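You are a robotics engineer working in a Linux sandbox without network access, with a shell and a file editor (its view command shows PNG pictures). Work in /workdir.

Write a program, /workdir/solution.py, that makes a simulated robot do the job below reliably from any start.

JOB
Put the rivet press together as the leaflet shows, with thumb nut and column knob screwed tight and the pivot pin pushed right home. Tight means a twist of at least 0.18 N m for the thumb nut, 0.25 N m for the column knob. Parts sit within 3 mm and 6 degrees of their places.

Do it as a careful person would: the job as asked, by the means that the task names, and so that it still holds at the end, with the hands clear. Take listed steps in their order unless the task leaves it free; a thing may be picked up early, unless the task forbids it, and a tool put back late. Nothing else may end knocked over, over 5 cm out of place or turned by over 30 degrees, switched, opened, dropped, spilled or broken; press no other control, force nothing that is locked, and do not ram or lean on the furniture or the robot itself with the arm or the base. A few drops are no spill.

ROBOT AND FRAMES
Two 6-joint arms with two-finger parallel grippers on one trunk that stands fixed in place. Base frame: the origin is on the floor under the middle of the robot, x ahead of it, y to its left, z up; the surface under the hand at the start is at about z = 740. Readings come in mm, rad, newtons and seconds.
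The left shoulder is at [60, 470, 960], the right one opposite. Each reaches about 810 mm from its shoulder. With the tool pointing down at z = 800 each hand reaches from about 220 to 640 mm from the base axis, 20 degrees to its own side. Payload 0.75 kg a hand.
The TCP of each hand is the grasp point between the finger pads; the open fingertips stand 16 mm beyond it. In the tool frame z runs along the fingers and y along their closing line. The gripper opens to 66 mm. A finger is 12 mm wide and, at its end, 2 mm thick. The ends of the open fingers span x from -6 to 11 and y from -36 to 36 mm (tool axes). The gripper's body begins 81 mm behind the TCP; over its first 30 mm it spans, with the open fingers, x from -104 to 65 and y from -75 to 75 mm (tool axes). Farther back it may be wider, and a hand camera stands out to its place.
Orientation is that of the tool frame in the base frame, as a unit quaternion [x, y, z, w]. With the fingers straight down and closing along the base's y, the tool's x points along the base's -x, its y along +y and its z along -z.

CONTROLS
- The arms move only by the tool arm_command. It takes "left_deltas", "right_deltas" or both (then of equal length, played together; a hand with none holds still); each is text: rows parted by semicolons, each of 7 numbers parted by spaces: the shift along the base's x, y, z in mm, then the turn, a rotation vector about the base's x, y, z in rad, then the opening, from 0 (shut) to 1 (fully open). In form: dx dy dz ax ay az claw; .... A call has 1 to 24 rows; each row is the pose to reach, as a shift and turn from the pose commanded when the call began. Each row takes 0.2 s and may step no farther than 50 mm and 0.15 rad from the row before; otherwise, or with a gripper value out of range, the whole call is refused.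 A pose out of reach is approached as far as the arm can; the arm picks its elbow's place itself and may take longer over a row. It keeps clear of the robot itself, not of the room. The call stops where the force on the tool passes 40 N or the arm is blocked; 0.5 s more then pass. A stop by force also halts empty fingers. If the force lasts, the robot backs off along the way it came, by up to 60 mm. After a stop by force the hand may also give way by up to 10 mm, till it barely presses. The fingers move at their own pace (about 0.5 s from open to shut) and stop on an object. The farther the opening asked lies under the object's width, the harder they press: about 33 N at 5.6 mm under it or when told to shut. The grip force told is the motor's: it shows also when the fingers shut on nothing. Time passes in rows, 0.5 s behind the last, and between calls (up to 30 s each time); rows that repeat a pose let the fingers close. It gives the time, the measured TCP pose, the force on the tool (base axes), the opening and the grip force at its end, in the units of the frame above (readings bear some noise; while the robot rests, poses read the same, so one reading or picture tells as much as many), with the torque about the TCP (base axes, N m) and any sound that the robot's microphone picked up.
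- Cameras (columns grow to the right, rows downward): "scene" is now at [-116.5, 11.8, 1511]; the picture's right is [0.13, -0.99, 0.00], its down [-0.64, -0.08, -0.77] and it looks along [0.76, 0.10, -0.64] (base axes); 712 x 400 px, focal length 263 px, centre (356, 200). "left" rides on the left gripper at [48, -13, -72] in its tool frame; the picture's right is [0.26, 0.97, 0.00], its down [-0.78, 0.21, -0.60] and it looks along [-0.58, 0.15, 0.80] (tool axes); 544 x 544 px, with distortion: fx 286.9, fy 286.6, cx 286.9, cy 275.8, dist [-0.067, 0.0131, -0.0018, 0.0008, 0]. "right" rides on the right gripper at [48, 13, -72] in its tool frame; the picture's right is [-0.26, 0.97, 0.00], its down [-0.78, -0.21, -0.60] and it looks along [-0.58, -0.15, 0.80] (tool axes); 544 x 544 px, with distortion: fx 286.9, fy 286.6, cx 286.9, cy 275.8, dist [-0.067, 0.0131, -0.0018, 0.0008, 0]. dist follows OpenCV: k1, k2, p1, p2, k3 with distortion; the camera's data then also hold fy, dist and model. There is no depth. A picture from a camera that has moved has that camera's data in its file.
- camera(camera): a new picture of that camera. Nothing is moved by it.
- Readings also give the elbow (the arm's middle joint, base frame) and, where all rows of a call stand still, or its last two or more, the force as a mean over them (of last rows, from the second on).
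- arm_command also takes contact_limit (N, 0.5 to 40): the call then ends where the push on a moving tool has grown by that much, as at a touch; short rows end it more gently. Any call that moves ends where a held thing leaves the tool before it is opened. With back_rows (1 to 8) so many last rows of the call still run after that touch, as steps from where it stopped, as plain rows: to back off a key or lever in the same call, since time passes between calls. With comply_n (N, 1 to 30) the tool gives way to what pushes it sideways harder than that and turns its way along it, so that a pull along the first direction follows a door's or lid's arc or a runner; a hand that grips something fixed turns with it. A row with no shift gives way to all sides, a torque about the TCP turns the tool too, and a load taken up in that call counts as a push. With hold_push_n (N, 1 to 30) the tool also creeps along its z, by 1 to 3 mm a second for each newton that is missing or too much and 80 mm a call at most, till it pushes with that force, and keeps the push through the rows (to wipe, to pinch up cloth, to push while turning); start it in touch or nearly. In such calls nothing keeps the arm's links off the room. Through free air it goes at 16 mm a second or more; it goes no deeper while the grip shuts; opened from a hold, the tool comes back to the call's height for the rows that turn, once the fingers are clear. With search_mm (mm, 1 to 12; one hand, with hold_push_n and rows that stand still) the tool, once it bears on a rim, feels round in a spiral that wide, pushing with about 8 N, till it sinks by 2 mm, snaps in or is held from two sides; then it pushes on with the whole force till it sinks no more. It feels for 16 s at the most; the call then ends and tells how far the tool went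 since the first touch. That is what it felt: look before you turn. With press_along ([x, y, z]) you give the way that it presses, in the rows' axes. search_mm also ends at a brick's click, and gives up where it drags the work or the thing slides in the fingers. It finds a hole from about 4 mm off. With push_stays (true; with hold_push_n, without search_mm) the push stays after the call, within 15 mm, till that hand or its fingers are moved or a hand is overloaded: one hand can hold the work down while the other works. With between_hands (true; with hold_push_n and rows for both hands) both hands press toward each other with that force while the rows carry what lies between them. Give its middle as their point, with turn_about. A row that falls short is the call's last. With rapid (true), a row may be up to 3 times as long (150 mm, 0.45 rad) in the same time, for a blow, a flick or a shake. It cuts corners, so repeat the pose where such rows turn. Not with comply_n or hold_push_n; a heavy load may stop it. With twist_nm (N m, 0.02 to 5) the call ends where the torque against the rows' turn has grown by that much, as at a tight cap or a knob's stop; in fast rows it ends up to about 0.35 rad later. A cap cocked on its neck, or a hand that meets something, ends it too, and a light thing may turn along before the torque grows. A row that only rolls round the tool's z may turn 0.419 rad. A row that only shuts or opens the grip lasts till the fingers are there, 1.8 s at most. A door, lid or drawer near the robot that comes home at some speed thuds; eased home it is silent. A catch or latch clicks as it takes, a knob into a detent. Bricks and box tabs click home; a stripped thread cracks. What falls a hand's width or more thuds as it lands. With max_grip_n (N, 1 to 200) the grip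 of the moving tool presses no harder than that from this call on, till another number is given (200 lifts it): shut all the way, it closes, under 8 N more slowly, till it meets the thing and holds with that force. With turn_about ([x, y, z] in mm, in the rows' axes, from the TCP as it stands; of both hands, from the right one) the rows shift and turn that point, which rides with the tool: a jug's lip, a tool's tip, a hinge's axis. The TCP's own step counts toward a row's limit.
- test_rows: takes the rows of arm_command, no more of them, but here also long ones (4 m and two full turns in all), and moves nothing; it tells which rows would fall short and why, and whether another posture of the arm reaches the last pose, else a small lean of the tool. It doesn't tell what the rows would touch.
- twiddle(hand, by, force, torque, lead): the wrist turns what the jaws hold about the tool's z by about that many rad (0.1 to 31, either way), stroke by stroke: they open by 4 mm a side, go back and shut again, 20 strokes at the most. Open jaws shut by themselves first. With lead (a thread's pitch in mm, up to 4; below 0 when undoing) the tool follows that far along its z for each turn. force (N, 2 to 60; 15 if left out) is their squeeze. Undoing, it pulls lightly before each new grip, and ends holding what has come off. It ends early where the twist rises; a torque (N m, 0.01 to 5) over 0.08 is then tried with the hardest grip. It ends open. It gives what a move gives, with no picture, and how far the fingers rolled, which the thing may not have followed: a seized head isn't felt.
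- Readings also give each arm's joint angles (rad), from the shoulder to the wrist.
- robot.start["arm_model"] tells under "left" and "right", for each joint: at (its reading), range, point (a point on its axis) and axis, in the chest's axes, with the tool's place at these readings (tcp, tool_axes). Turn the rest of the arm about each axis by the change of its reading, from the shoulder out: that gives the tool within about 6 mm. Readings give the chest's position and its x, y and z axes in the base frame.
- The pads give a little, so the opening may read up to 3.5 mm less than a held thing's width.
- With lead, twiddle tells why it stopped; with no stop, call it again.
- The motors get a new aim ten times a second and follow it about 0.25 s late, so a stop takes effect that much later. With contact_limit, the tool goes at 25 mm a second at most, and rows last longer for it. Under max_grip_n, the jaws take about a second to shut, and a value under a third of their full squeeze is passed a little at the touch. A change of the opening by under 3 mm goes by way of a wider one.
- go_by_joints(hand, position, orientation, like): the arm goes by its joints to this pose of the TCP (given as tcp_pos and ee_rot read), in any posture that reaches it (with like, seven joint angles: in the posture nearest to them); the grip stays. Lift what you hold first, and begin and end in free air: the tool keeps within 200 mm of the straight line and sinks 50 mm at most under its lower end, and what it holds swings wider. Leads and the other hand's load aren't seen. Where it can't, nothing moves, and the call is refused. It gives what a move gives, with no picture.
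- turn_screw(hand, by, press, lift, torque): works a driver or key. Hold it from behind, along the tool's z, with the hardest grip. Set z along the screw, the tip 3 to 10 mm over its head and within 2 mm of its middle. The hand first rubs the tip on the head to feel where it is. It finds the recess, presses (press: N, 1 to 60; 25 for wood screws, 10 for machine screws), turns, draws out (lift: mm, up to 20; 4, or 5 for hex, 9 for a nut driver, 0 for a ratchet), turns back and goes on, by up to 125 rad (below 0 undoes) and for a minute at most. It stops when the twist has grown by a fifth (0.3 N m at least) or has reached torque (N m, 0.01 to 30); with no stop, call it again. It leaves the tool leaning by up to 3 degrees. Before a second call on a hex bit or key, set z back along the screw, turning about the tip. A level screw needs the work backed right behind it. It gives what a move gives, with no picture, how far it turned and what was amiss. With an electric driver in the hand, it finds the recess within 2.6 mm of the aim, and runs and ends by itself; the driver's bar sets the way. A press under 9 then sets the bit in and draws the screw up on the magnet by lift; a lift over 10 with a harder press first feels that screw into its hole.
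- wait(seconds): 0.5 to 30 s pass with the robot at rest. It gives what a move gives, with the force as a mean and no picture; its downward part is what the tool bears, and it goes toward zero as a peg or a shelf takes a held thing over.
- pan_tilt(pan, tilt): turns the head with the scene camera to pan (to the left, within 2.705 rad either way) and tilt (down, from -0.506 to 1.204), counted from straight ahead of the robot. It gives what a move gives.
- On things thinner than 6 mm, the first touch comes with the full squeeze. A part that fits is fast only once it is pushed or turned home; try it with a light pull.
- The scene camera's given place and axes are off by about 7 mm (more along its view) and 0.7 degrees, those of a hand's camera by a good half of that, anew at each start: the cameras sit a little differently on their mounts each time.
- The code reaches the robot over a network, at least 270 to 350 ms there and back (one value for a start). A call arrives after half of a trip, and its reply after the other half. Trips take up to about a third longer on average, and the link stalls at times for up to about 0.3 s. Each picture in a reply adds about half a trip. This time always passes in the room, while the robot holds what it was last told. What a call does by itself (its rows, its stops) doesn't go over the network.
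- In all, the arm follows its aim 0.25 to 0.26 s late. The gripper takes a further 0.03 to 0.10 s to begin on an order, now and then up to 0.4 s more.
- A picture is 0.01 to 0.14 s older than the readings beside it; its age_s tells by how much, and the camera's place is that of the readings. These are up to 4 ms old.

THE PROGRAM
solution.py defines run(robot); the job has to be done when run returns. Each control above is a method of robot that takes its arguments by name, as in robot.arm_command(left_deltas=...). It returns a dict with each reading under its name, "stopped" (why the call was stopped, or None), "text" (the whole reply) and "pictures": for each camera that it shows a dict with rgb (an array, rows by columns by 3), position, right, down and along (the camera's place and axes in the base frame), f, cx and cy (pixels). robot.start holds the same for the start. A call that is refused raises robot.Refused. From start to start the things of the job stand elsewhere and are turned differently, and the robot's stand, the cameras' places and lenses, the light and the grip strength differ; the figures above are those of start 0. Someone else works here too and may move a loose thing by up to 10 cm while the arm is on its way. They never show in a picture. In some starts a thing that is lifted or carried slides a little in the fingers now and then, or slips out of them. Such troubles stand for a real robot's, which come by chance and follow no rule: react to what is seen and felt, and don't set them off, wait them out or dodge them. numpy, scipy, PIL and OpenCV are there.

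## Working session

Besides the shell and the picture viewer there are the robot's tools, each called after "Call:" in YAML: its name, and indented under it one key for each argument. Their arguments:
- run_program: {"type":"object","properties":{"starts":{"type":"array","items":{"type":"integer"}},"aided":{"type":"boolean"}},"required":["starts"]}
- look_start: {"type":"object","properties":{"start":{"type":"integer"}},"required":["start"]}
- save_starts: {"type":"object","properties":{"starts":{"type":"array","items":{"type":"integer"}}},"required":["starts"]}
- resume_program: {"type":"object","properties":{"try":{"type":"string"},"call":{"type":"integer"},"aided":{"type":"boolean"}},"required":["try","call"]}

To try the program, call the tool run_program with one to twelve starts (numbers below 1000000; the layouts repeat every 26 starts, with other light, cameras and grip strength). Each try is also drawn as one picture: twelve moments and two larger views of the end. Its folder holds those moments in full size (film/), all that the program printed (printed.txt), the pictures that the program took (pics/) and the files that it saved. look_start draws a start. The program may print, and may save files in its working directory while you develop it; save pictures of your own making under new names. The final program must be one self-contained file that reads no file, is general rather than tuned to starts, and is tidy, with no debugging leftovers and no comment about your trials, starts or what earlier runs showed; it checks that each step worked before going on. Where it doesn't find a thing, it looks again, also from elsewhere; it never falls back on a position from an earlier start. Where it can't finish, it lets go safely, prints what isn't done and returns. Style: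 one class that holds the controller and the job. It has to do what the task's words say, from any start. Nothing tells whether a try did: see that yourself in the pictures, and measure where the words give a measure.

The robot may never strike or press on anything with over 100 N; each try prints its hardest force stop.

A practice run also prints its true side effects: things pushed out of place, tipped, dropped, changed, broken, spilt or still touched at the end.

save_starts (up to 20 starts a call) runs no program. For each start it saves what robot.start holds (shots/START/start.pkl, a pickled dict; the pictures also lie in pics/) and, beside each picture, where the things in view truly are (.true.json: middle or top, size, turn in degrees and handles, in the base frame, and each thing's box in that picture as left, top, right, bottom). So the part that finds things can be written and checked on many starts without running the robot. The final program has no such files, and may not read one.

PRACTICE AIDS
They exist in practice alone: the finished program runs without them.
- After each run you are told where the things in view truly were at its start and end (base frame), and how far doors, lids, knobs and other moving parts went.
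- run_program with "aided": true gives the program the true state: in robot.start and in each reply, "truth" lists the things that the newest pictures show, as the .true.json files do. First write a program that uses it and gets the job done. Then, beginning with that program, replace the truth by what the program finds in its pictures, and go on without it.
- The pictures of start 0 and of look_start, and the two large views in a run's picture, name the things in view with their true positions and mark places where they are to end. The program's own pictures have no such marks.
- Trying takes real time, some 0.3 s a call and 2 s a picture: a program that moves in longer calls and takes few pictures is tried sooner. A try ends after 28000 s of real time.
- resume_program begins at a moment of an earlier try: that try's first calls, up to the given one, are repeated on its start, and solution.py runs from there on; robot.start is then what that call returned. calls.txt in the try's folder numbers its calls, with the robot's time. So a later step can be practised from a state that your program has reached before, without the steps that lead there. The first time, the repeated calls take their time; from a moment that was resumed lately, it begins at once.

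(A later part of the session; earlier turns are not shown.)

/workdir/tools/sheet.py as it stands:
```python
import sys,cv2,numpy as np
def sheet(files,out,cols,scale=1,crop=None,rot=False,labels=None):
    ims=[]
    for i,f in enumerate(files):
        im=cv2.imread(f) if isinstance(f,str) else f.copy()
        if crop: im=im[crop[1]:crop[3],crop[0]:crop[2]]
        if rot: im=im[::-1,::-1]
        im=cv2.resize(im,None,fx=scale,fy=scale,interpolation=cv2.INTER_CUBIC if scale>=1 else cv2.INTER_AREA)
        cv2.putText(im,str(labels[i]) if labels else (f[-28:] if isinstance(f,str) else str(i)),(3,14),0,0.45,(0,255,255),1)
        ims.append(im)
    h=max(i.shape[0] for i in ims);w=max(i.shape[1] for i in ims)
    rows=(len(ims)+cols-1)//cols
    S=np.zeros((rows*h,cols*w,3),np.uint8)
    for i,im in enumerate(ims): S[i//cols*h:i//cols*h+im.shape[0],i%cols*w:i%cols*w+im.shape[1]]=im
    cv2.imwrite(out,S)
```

```bash
cd /workdir && wc -l src/*.py tools/*.py && cat src/a_geom.py && cat tools/dev.py
```

```text
   284 src/a_geom.py
   201 src/b_see.py
   137 src/c_arm.py
   169 src/d_parts.py
   156 src/e_find.py
   197 src/f_state.py
   231 src/g_move.py
   130 src/h_view.py
   134 src/i_plan.py
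   107 src/j_handle.py
   205 src/k_mount.py
   109 src/l_drag.py
    89 src/m_job.py
    12 tools/build.py
   209 tools/dev.py
    42 tools/dimfit.py
     9 tools/ed.py
    97 tools/ex.py
    19 tools/fr.py
    12 tools/jl.py
    15 tools/jq.py
    27 tools/kin.py
     7 tools/lay.py
     8 tools/rows.py
    15 tools/sheet.py
    10 tools/show.py
    28 tools/sv.py
    14 tools/torq.py
    12 tools/truths.py
  2685 total
"""Assembles the rivet press with two soft arms, guided by the hand cameras.

Lengths are in mm and angles in rad. A pose is a 4 x 4 matrix in the base frame.
"""
import heapq
from contextlib import suppress
from itertools import islice, takewhile
from types import SimpleNamespace as Record

import cv2
import numpy as np
from scipy.spatial import ConvexHull
from scipy.spatial.distance import cdist
from scipy.spatial.transform import Rotation

EX, EY, EZ = np.eye(3)
DEG = np.pi / 180


# ---------------------------------------------------------------- poses

def turn(vector):
    vector = np.asarray(vector, float)
    if vector.ndim == 1:
        return cv2.Rodrigues(vector)[0]
    return Rotation.from_rotvec(vector.reshape(-1, 3)).as_matrix().reshape(vector.shape + (3,))


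def turn_vector(matrix):
    return Rotation.from_matrix(matrix).as_rotvec()


def pose(position=(0, 0, 0), axes=np.eye(3)):
    """One pose, or a stack of them if position or axes are stacked."""
    position, axes = np.asarray(position, float), np.asarray(axes, float)
    T = np.zeros(np.broadcast_shapes(position.shape[:-1], axes.shape[:-2]) + (4, 4))
    T[..., :3, :3], T[..., :3, 3], T[..., 3, 3] = axes, position, 1
    return T


def spun(axis, angles):
    """Poses turned about an axis through the origin."""
    return pose(axes=turn(np.multiply.outer(angles, axis)))


def inverse(T):
    axes = np.swapaxes(T[..., :3, :3], -1, -2)
    return pose(-(axes @ T[..., :3, 3:])[..., 0], axes)


def apply(T, points):
    points = np.asarray(points, float)
    origin = T[..., None, :3, 3] if points.ndim > 1 else T[..., :3, 3]
    return points @ np.swapaxes(T[..., :3, :3], -1, -2) + origin


def shifted(T, shift):
    return pose(T[..., :3, 3] + shift, T[..., :3, :3])


def nudged(T, step):
    """T shifted by step[:3] and turned about its own origin by step[3:], both in base axes."""
    return pose(T[:3, 3] + step[..., :3], turn(step[..., 3:]) @ T[:3, :3])


def difference(A, B):
    """The step that nudges B onto A."""
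    return np.r_[A[:3, 3] - B[:3, 3], turn_vector(A[:3, :3] @ B[:3, :3].T)]


def between(A, B, count):
    """Poses on the straight way from A to B, without A."""
    return nudged(A, np.outer(np.arange(1, count + 1) / count, difference(B, A)))


def lever_arm(offset):
    """Maps the nudge of a body to that of a frame which is fixed to it at the offset."""
    A = np.eye(6)
    A[:3, 3:] = cross(np.eye(3), offset).T
    return A


def unit(v):
    v = np.asarray(v, float)
    return v / np.maximum(np.linalg.norm(v, axis=-1, keepdims=True), 1e-12)


def norm(v):
    return float(np.linalg.norm(v))


def cross(a, b):
    return a[..., [1, 2, 0]] * b[..., [2, 0, 1]] - a[..., [2, 0, 1]] * b[..., [1, 2, 0]]


def angle_between(a, b):
    return float(np.arccos(np.clip(unit(a) @ unit(b), -1, 1)))


def aligning(a, b):
    """The least rotation that takes direction a to direction b."""
    axis = cross(unit(a), unit(b))
    if norm(axis) < 1e-9:
        axis = cross(unit(a), EX if abs(unit(a)[0]) < 0.9 else EY)
    return turn(unit(axis) * angle_between(a, b))


# ---------------------------------------------------------------- shapes

def box(xs, ys, zs, paint=None, bevel=0.0):
    """A block between the given bounds; without paint it is a hole."""
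    low, high = np.array([xs, ys, zs], float).T
    return Record(round=False, T=pose((low + high) / 2), half=(high - low) / 2, paint=paint, bevel=bevel)


def rod(start, end, diameter, paint=None, bevel=0.0):
    """A cylinder between two points; without paint it is a bore."""
    start, end = np.array(start, float), np.array(end, float)
    half = np.array([diameter, diameter, norm(end - start)]) / 2
    return Record(round=True, T=pose((start + end) / 2, aligning(EZ, end - start)), half=half, paint=paint,
                  bevel=bevel)


def post(x, y, zs, diameter, paint=None, bevel=0.0):
    return rod((x, y, zs[0]), (x, y, zs[1]), diameter, paint, bevel)


def moved(piece, T):
    piece.T = T @ piece.T
    return piece


def piece_distance(piece, points):
    """Signed distance of points from one piece."""
    d = np.abs((points - piece.T[:3, 3]) @ piece.T[:3, :3])
    if piece.round:
        d = np.stack([np.hypot(d[:, 0], d[:, 1]) - piece.half[0], d[:, 2] - piece.half[2]], 1)
    else:
        d = d - piece.half
    return np.sqrt((np.maximum(d, 0) ** 2).sum(1)) + np.minimum(d.max(1), 0)


def filled(pieces, points):
    solid = np.any([piece_distance(p, points) < 0 for p in pieces if p.paint], 0)
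    for p in pieces:
        if not p.paint:
            solid &= piece_distance(p, points) > 0
    return solid


def piece_edges(piece, step):
    """Rows of (point, normal of one face, normal of the other) along the edges of a piece."""
    rows = []
    if piece.round:
        a = np.linspace(0, 2 * np.pi, max(14, int(2 * np.pi * piece.half[0] / step)), endpoint=False)
        out = np.stack([np.cos(a), np.sin(a), 0 * a], 1)
        for up in (EZ, -EZ):
            rows.append(np.stack([(out + up) * piece.half, out, up + 0 * out], 1))
    else:
        for k in range(3):
            n = max(2, int(2 * piece.half[k] / step))
            along = np.outer((np.arange(n) + 0.5) / n * 2 - 1, np.eye(3)[k])
            for one in np.outer((1, -1), np.eye(3)[k - 1]):
                for other in np.outer((1, -1), np.eye(3)[k - 2]):
                    rows.append(np.stack([(along + one + other) * piece.half, one + 0 * along,
                                          other + 0 * along], 1))
    rows = np.vstack(rows) @ piece.T[:3, :3].T
    rows[:, 0] += piece.T[:3, 3]
    return rows


def piece_skin(piece, step=8.0):
    """Points spread over the surface of a piece."""
    x, y, z = (np.linspace(-1, 1, int(2 * h / step) + 2) for h in piece.half)
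    if piece.round:
        a = np.linspace(0, 2 * np.pi, 12, endpoint=False)
        points = np.array([(np.cos(t), np.sin(t), h) for t in a for h in z])
    else:
        points = np.stack(np.meshgrid(x, y, z), -1).reshape(-1, 3)
        points = points[np.abs(points).max(1) == 1]
    return apply(piece.T, points * piece.half)


def shape(step, *pieces):
    """A body made of pieces, with points every step mm along its true edges."""
    rows = [piece_edges(p, min(step, 0.5 * p.half.max())) for p in pieces]
    owner = np.concatenate([np.full(len(r), i) for i, r in enumerate(rows)])
    point, one, other = np.vstack(rows).transpose(1, 0, 2)
    around = sum(filled(pieces, point + 0.2 * (a * one + b * other)).astype(int) for a in (1, -1) for b in (1, -1))
    keep = around % 2 == 1
    bevel = np.array([p.bevel for p in pieces])[owner] * (around == 1)
    low, high = point.min(0), point.max(0)
    return Record(pieces=pieces, step=step, point=point[keep], one=one[keep], other=other[keep],
                  bevel=bevel[keep], owner=owner[keep], convex=around[keep] == 1, bounds=box(*zip(low, high)),
                  middle=(low + high) / 2, radius=norm(high - low) / 2,
                  skin=np.vstack([piece_skin(p) for p in pieces if p.paint]))


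def body_distance(body, T, points, within):
    """Distance of points from the body at T; beyond `within` it is only a lower bound."""
    local = (points - T[:3, 3]) @ T[:3, :3]
    distance = piece_distance(body.bounds, local)
    near = distance < within
    if near.any():
        distance[near] = np.min([piece_distance(p, local[near]) for p in body.pieces if p.paint], 0)
    return distance


def solid(corners):
    """A convex solid: its corners and the planes of its faces."""
    hull = ConvexHull(corners)
    return Record(corners=hull.points[hull.vertices], faces=hull.points[hull.simplices],
                  planes=np.unique(hull.equations.round(4), axis=0))


def solid_distance(body, points):
    return (points @ body.planes[:, :3].T + body.planes[:, 3]).max(1)


def behind_solid(body, eye, points, margin):
    """Which points a convex solid, grown by the margin, hides from the eye."""
    start = body.planes[:, :3] @ eye + body.planes[:, 3] - margin
    rate = (points - eye) @ body.planes[:, :3].T
    crossing = -start / np.where(np.abs(rate) < 1e-9, 1e-9, rate)
    enter = np.where(rate < 0, crossing, 0).max(1)
    return enter < np.where(rate < 0, 1, crossing).min(1).clip(max=1)


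def ray_span(piece, eye, rays):
    """Where rays from eye enter and leave a piece, in units of their length."""
    o = (eye - piece.T[:3, 3]) @ piece.T[:3, :3]
    d = rays @ piece.T[:3, :3]
    d = np.where(np.abs(d) < 1e-9, 1e-9, d)
    a, b = (-piece.half - o) / d, (piece.half - o) / d
    near, far = np.minimum(a, b), np.maximum(a, b)
    if not piece.round:
        return near.max(1), far.min(1)
    flat = d[:, 0] ** 2 + d[:, 1] ** 2
    mid = -(d[:, :2] @ o[:2]) / flat
    square = mid ** 2 - (o[:2] @ o[:2] - piece.half[0] ** 2) / flat
    root = np.where(square > 0, np.sqrt(np.abs(square)), -1.0)
    return np.maximum(near[:, 2], mid - root), np.minimum(far[:, 2], mid + root)


def first_hit(body, eye, rays):
    """How far along each ray the body is met (inf if not), and which piece is met."""
    holes = [ray_span(p, eye, rays) for p in body.pieces if not p.paint]
    depth, owner = np.full(len(rays), np.inf), np.full(len(rays), -1)
    for i, p in enumerate(body.pieces):
        if p.paint:
            near, far = ray_span(p, eye, rays)
            for a, b in holes:
                near = np.where((a <= near + 1e-4) & (b > near), b, near)
            hit = (near < far - 1e-4) & (near > 0) & (near < depth)
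            depth[hit], owner[hit] = near[hit], i
    return depth, owner


def outline(body, eye):
    """Edge points of a body that an eye in its frame sees: points, tangents, outward normals, pieces, rim flags."""
    view = unit(eye - body.point)
    a, b = (view * body.one).sum(1), (view * body.other).sum(1)
    rim = (a * b < 0) & body.convex
    out = unit(np.where(rim[:, None], np.abs(b)[:, None] * body.one + np.abs(a)[:, None] * body.other,
                        body.one + body.other))
    keep = ~body.convex | (np.maximum(a, b) > 0)
    points = body.point + body.bevel[:, None] * (out - body.one - body.other)
    rows = [(body.point[keep], points[keep], cross(body.one, body.other)[keep], out[keep], body.owner[keep],
             rim[keep])]
    for i, p in enumerate(body.pieces):
        o = (eye - p.T[:3, 3]) @ p.T[:3, :3]
        if p.round and p.paint and np.hypot(o[0], o[1]) > p.half[0]:
            n = max(3, int(2 * p.half[2] / min(body.step, 2.5)))
            along = np.outer(((np.arange(n) + 0.5) / n * 2 - 1) * (p.half[2] - p.bevel), EZ)
            for side in (1, -1):
                a = np.arctan2(o[1], o[0]) + side * np.arccos(p.half[0] / np.hypot(o[0], o[1]))
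                out = np.array([np.cos(a), np.sin(a), 0])
                points = apply(p.T, along + p.half[0] * out)
                rows.append((points, points, np.tile(p.T[:3, 2], (n, 1)), np.tile(p.T[:3, :3] @ out, (n, 1)),
                             np.full(n, i), np.ones(n, bool)))
    sharp, *columns = [np.concatenate(c) for c in zip(*rows)]
    rays = sharp - eye
    seen = first_hit(body, eye, rays)[0] > 1 - 2.0 / np.linalg.norm(rays, axis=1)
    return [c[seen] for c in columns]
import sys,os,time,pickle,traceback,re,json,glob
os.environ.setdefault('OMP_NUM_THREADS','1')
sys.path[:0]=['/workdir/build','/workdir/tools']
from job import *
import job
from sheet import sheet
cv2.setNumThreads(1)
np.set_printoptions(precision=1,suppress=True,linewidth=200)
NAMES={'press foot':'foot','brass die':'die','edge guide':'guide','column spacer':'spacer','press head':'head','return spring':'spring','press ram':'ram','press lever':'lever','pivot pin':'pin','thumb nut':'thumb nut','column knob':'knob','ram board':'ram board','die board':'die board'}
def alltruth(s):
    T={}
    for f in glob.glob(f'/workdir/shots/{s%26}/pics/*.true.json'):
        for t in json.load(open(f))['things']:
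            if t['name'] in NAMES: T[NAMES[t['name']]]=t
    return T
def truepose(n,T):
    t=T[n];b=BODIES[n]
    if n=='pin': return pose(t['centre'],turn(EZ*T.get('ram board',T['lever'])['yaw']*DEG)@turn(EY*np.pi/2))@pose((0,0,-27))
    if t['tilt']: return None
    return pose((*t['centre'][:2],749 if n=='lever' else t['foot_top_z'][0]),turn(EZ*t['yaw']*DEG))
def d6(d): return '[%.1f %.1f %.1f | %.1f %.1f %.1f]'%tuple(np.r_[d[:3],d[3:]/DEG])
def overlay(v,things,scale=2,centre=None,half=None,col=(0,255,0)):
    im=cv2.resize(v.rgb[:,:,::-1],None,fx=scale,fy=scale,interpolation=cv2.INTER_CUBIC);things=list(things)
    for k,(body,T) in enumerate(things):
        e=visible_edges(v,body,T,things[:k]+things[k+1:]);uv,z=project(v,apply(T,e.points))
        for u in ((uv+.5)*scale-.5).round().astype(int): im[u[1]:u[1]+1+(scale>2.9),u[0]:u[0]+1+(scale>2.9)]=col
    if centre is not None:
        u=np.clip(project(v,np.array(centre,float))[0],half,544-half);im=im[int((u[1]-half)*scale):int((u[1]+half)*scale),int((u[0]-half)*scale):int((u[0]+half)*scale)]
    return im[::-1,::-1].copy() if v.rgb.shape[0]==544 else im
class Rec:
    def __init__(s,robot):
        s.robot=robot;s.start=robot.start;s.Refused=robot.Refused;s.f=open('log.pkl','wb');s.n=0;s.truth={};s.last=robot.start;s.put('start',{},robot.start)
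    def put(s,n,k,r):
        pickle.dump((n,k,{a:b for a,b in r.items() if a!='pictures'}),s.f);s.f.flush()
        if 'sound' in r.get('text','').lower() or 'click' in r.get('text',''): print(s.n,head(r),file=open('sounds.txt','a'))
        for t in r.get('truth',[]):
            if t['name'] in NAMES: s.truth[NAMES[t['name']]]=t
        if 'time' in r: s.last=r
    def __getattr__(s,n):
        def f(**k):
            r=getattr(s.robot,n)(**k);s.n+=1;s.put(n,k,r);return r
        return f
def load(d):
    out=[];f=open(d+'/log.pkl','rb')
    while True:
        try: out.append(pickle.load(f))
        except EOFError: return out
def startno(): return int(re.search(r'start(\d+)',os.getcwd()).group(1))
def loadview(path):
    d=pickle.load(open(path,'rb'))
    if d['pic']['rgb'].ndim<3: d['pic']['rgb']=cv2.imdecode(d['pic']['rgb'],1)
    v=develop(d['pic']);v.T=d['T'];v.screens=d['screens'];v.d=d
    if d['tool'] is not None: mask_fingers(v,d['tool'],d['gap'])
    return v
class Dev(RivetPressJob):
    def __init__(s,robot):
        s.out=open('out.txt','w');s.t0=time.time();os.makedirs('views',exist_ok=True)
        super().__init__(Rec(robot))
    def log(s,*a): print('%4d %5.0f'%(s.robot.n,s.robot.last['time']),*a,file=s.out,flush=True)
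    def snap(s,hand):
        cam=s.robot.camera
        def spy(**k):
            r=cam(**k);s.pic=r['pictures'][k['camera']];return r
        s.robot.camera=spy
        try: v=super().snap(hand)
        finally: del s.robot.camera
        v.n=s.robot.n;v.pic=dict(s.pic,rgb=cv2.imencode('.jpg',s.pic['rgb'],[1,95,cv2.IMWRITE_JPEG_SAMPLING_FACTOR,cv2.IMWRITE_JPEG_SAMPLING_FACTOR_444])[1]);v.before=s.tool(hand);s.keep(v);return v
    def keep(s,v,late=False):
        h=v.hand
        if late:
            d=pickle.load(open('views/%04d.pkl'%v.n,'rb'));d['tool']=v.T@inverse(d['T'])@d['tool'];d['T']=v.T;d['things']={n:t.T for n,t in s.things.items() if t.T is not None};return pickle.dump(d,open('views/%04d.pkl'%v.n,'wb'))
        pickle.dump(dict(pic=v.pic,T=v.T,screens=v.screens,tool=v.T@inverse(nudged(h.mount,h.error[18:])),gap=h.gap,hand=h.name,q=h.q,things={n:s.place(t) for n,t in s.things.items() if t.T is not None},fits=v.fits),open('views/%04d.pkl'%v.n,'wb'))
    def look(s,hand,*a,**k):
        v=super().look(hand,*a,**k);s.keep(v)
        s.log('look',hand.name[0],d6(difference(s.tool(hand),v.before)),' '.join('%s%s:%.2f/%.1f'%('' if n in v.seen else '!',n.replace(' ','')[:6],f.match,f.surprise) for n,f in v.fits.items() if f))
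        return v
    def command(s,hand,aims,**k):
        r=super().command(hand,aims,**k)
        if r: s.log('STOP',r)
        return r
    def take_over(s,h): s.log('take over',h.name);super().take_over(h)
    def seed(s,noise=0):
        T=alltruth(startno());r=np.random.default_rng(0)
        for n in T:
            P=truepose(n,T)
            if P is not None:
                sig=np.array([1+noise,1+noise,.3,.003,.003,.02])
                if n in('pin','lever'): sig=np.array([1+noise,1+noise,1,.02,.02,.02])
                s.believe(s.things[n],P,np.diag(sig**2))
    def checkpoint(s,tag):
        pickle.dump({k:v for k,v in s.__dict__.items() if k not in('robot','out','pic','grips','debug','readings')},open('cp_%s.pkl'%tag,'wb'));s.log('CHECKPOINT',tag,'call',s.robot.n+getattr(s,'base',0))
    @classmethod
    def restore(cls,robot,path,base):
        s=cls.__new__(cls);s.__dict__.update(pickle.load(open(path,'rb')));s.out=open('out.txt','w');os.makedirs('views',exist_ok=True);s.robot=Rec(robot);s.base=base
        for n,t in s.things.items(): t.body=BODIES[n]
        for h in s.hands: h.give=getattr(h,'give',np.zeros(6))
        s.grips={name: grips_of(BODIES[name], part.pinches) for name, part in PARTS.items()};s.grips['foot']=grips_of(BODIES['foot'],BOSS_PINCHES)
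        was=[h.read for h in s.hands]
        if 'left_tcp_pos' in robot.start:
            s.note(robot.start)
            for h,T in zip(s.hands,was):
                d=difference(h.read,T)
                if norm(d[:3])>5 or norm(d[3:])>.03: s.log('REPLAY DIFFERS',h.name,d6(d));s.take_over(h)
        return s
def oddpose(n,T):
    """rough pose of a tilted thing from its truth (offline planning tests only)"""
    t=T[n];b=BODIES[n]
    if t['tilt']<30: return pose((*t['centre'][:2],t['foot_top_z'][0]+4),turn(EZ*t['yaw']*DEG))
    up={'guide':EY,'head':EX,'spacer':EX}.get(n,leaning(t['tilt'])[0])
    if n=='head' and t['tilt']<70: return pose((*t['centre'][:2],740),turn(EZ*t['yaw']*DEG))
    return shifted(resting(b,up,t['yaw']*DEG),(*t['centre'][:2],max(t['foot_top_z'][0],740)))
class Fake:
    def __init__(s,n): s.start=pickle.load(open(f'/workdir/shots/{n%26}/start.pkl','rb'))
def offline(n,cls=RivetPressJob):
    j=cls(Fake(n));T=alltruth(n)
    for k in T:
        P=truepose(k,T);j.believe(j.things[k],oddpose(k,T) if P is None else P,np.eye(6)*1e-4)
    return j
def legtext(l):
    T=l.stop.T@l.turn@l.grip
    return '%s w%.0f ->(%.0f,%.0f) up%.0f tilt%.0f'%(l.hand.name[0],l.width,*l.stop.T[:2,3],angle_between(l.stop.T[:3,2],EZ)/DEG,angle_between(T[:3,2],-EZ)/DEG)
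def fit(j,th,leg,tag):
    h,m,r=j.misfit(th,leg);j.log('   ',tag,'h %.1f'%h,'miss',m,'turn',r/DEG,'F',th.holder.force if th.holder else '','gap',th.holder.gap if th.holder else '')
def head(r): return ' | '.join(l for l in r['text'].split('\n') if not re.match(r'(left_|right_|chest|head pan|time)',l))
class Lock:
    def __enter__(s):
        import fcntl
        while True:
            for k in range(2):
                s.f=open('/tmp/lock%d'%k,'w')
                try: fcntl.flock(s.f,fcntl.LOCK_EX|fcntl.LOCK_NB);return
                except OSError: s.f.close()
            s.f=open('/tmp/lock%d'%(os.getpid()%2),'w');fcntl.flock(s.f,fcntl.LOCK_EX);return
    def __exit__(s,*a): s.f.close()
def trim():
    import ctypes,gc;gc.collect();ctypes.CDLL('libc.so.6').malloc_trim(0)
class Loud(Dev):
    stop_after=None
    def tr(s,n):
        t=s.robot.truth.get(n);return t and '%s z%s y%s t%s'%(t['centre'][:2],t['foot_top_z'],t['yaw'],t['tilt'])
    def timed(s,tag,f,*a):
        t=time.process_time()
        try: return f(*a)
        finally:
            if time.process_time()-t>3: s.log('cpu',tag,'%.0fs'%(time.process_time()-t))
    def report(s,e): s.log('SETBACK',e,'@',[f.name for f in traceback.extract_tb(e.__traceback__) if 'job.py' in f.filename][1:]);s.checkpoint('sb%d'%s.robot.n);s.sb+=1
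    sb=0;max_sb=4;limit=4500
    def note(s,r):
        if hasattr(s,'t0') and (time.time()-s.t0>s.limit or s.sb>=s.max_sb or os.path.exists('/tmp/STOP')): s.log('LIMIT');s.sb=0;s.limit=1e9;raise SystemExit
        return super().note(r)
    def identify(s,views,names,rounds):
        with Lock():
            was=s.missing();s.timed('identify',super().identify,views,names,rounds)
            if names is PARTS or len(names)==1:
                for v in views: v.maps={}
                trim()
            if names is PARTS:
                s.log('FOUND',' '.join('%s:%s'%(k[:5],'NONE' if s.things[k].T is None else '%.0f'%norm(apply(s.things[k].T,BODIES[k].middle)-s.robot.truth[k]['centre']) if k in s.robot.truth else '?') for k in was));s.debug=None
                for v in views: s.keep(v,True)
            for v in views: v.maps={}
            trim()
    def survey(s):
        if s.missing(): s.log('SURVEY',s.missing());super().survey();trim();s.checkpoint('survey%d'%s.robot.n)
    def drag_way(s):
        legs,crowd=super().drag_way();s.log('WAY from',np.round(on_plan(s.things['foot'].T)[0]),'cost %.1f'%s.debug[0],[h.name[0]+'(%.0f,%.0f,%.0f)'%(*apply(l[-1],BOSS)[:2],np.arctan2(l[-1][1,0],l[-1][0,0])/DEG) for h,l in legs],[t.name for t in crowd]);return legs,crowd
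    def drag(s,h,grip,legs):
        s.log('DRAG',h.name,[len(l) for l in legs],'tilt %.0f'%(angle_between(grip[:3,2],-EZ)/DEG));super().drag(h,grip,legs)
        T=s.things['foot'].T;s.log('DRAGGED off',d6(difference(T,legs[-1][-1])),'mis %.2f'%misplacement(*on_plan(T)),s.tr('foot'))
    def follow(s,h,path,push=np.zeros(3),**k):
        r=super().follow(h,path,push,**k)
        if norm(push)>14: s.log('  pulled',push,'F',h.force,'lag',d6(difference(s.tool(h),s.tool(h,path[-1]))),'gap',h.gap)
        return r
    def plan(s,th):
        legs=s.timed('plan',super().plan,th);s.log('PLAN',th.name,'%.1f'%legs[0].cost,[legtext(l) for l in legs]);return legs
    def plan_aside(s,th,res): l=s.timed('aside',super().plan_aside,th,res);s.log('ASIDE',th.name,l and '%.1f'%l.cost,l and legtext(l));return l
    def route(s,*a): return s.timed('route',super().route,*a)
    def review(s,h,leg,*a):
        b=s.misfit(h.load,leg);r=super().review(h,leg,*a);t=s.robot.truth.get(h.load.name);fit(s,h.load,leg,'(%.1f %s) true %s'%(b[0],b[1],t and (t['foot_top_z'][0],t['tilt'])));return r
    def insert(s,h,leg): s.leg=leg;s.checkpoint(h.load.name.replace(' ',''));s.log('q',h.q);super().insert(h,leg)
    def catch_thread(s,h,leg): r=super().catch_thread(h,leg);s.log('thread',r);return r
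    def seated(s,th):
        r=super().seated(th);s.log('SEATED' if r else 'NOT SEATED',th.name,d6(difference(th.T,s.seat(th))),s.tr(th.name));return r
    def install(s,th):
        super().install(th);s.checkpoint(th.name.replace(' ','')+'_done')
        if th.name==s.stop_after: raise SystemExit
    def enter(s,h,leg): r=super().enter(h,leg);s.log('enter',r);return r
    def feed(s,h,leg): r=super().feed(h,leg);s.log('feed',r);return r
    def swing(s,h,leg): super().swing(h,leg);fit(s,h.load,leg,'swung')
    def rub(s,h,leg,*a): fit(s,h.load,leg,'pre-rub');super().rub(h,leg,*a);fit(s,h.load,leg,'rubbed')
    def stroke(s,h,th,*a):
        r=super().stroke(h,th,*a);s.log('stroke',a[:2],r,'q6 %.1f h %.1f'%(h.q[5],th.T[2,3]-s.seat(th)[2,3]),'off',s.offs,'true',s.robot.truth[th.name]['foot_top_z'][0] if th.name in s.robot.truth else '');return r
    def centre_on(s,h,th):
        f=lambda:apply(s.tool(h),np.r_[-h.error[6:8],PAD[2]])-apply(th.T,PARTS[th.name].pinches[0][0])
        a=f();n=s.robot.n;super().centre_on(h,th);s.offs='%s %d %s'%(a,s.robot.n-n,f())
    def watch(s,h,*a): s.timed('watch',super().watch,h,*a);m=s.other(h);s.log('watch from',s.camera(m)[:3,3]-a[0].mean(0))
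    def pick(s,th,leg):
        s.leg=leg;s.log('PICK',th.name,legtext(leg),s.tr(th.name));super().pick(th,leg);s.log('gap',leg.hand.gap,'inhand',d6(difference(leg.grip@th.T,pose())),'F',leg.hand.force)
    def put_down(s,h,T):
        th=h.load;super().put_down(h,T);s.log('PUT',th.name,d6(difference(th.T,T)),s.tr(th.name))
    def go(s):
        try: s.assemble()
        except SystemExit: pass
        except Exception: s.log(traceback.format_exc())
        s.log('END',s.mounted,'cpu %.0f real %.0f'%(time.process_time(),time.time()-s.t0))
def cold(path,cls=RivetPressJob):
    s=cls.__new__(cls);s.__dict__.update(pickle.load(open(glob.glob('/workdir/runs/'+path)[0],'rb')))
    for n,t in s.things.items(): t.body=BODIES[n]
    s.grips={name: grips_of(BODIES[name], part.pinches) for name, part in PARTS.items()};s.grips['foot']=grips_of(BODIES['foot'],BOSS_PINCHES)
    return s
```

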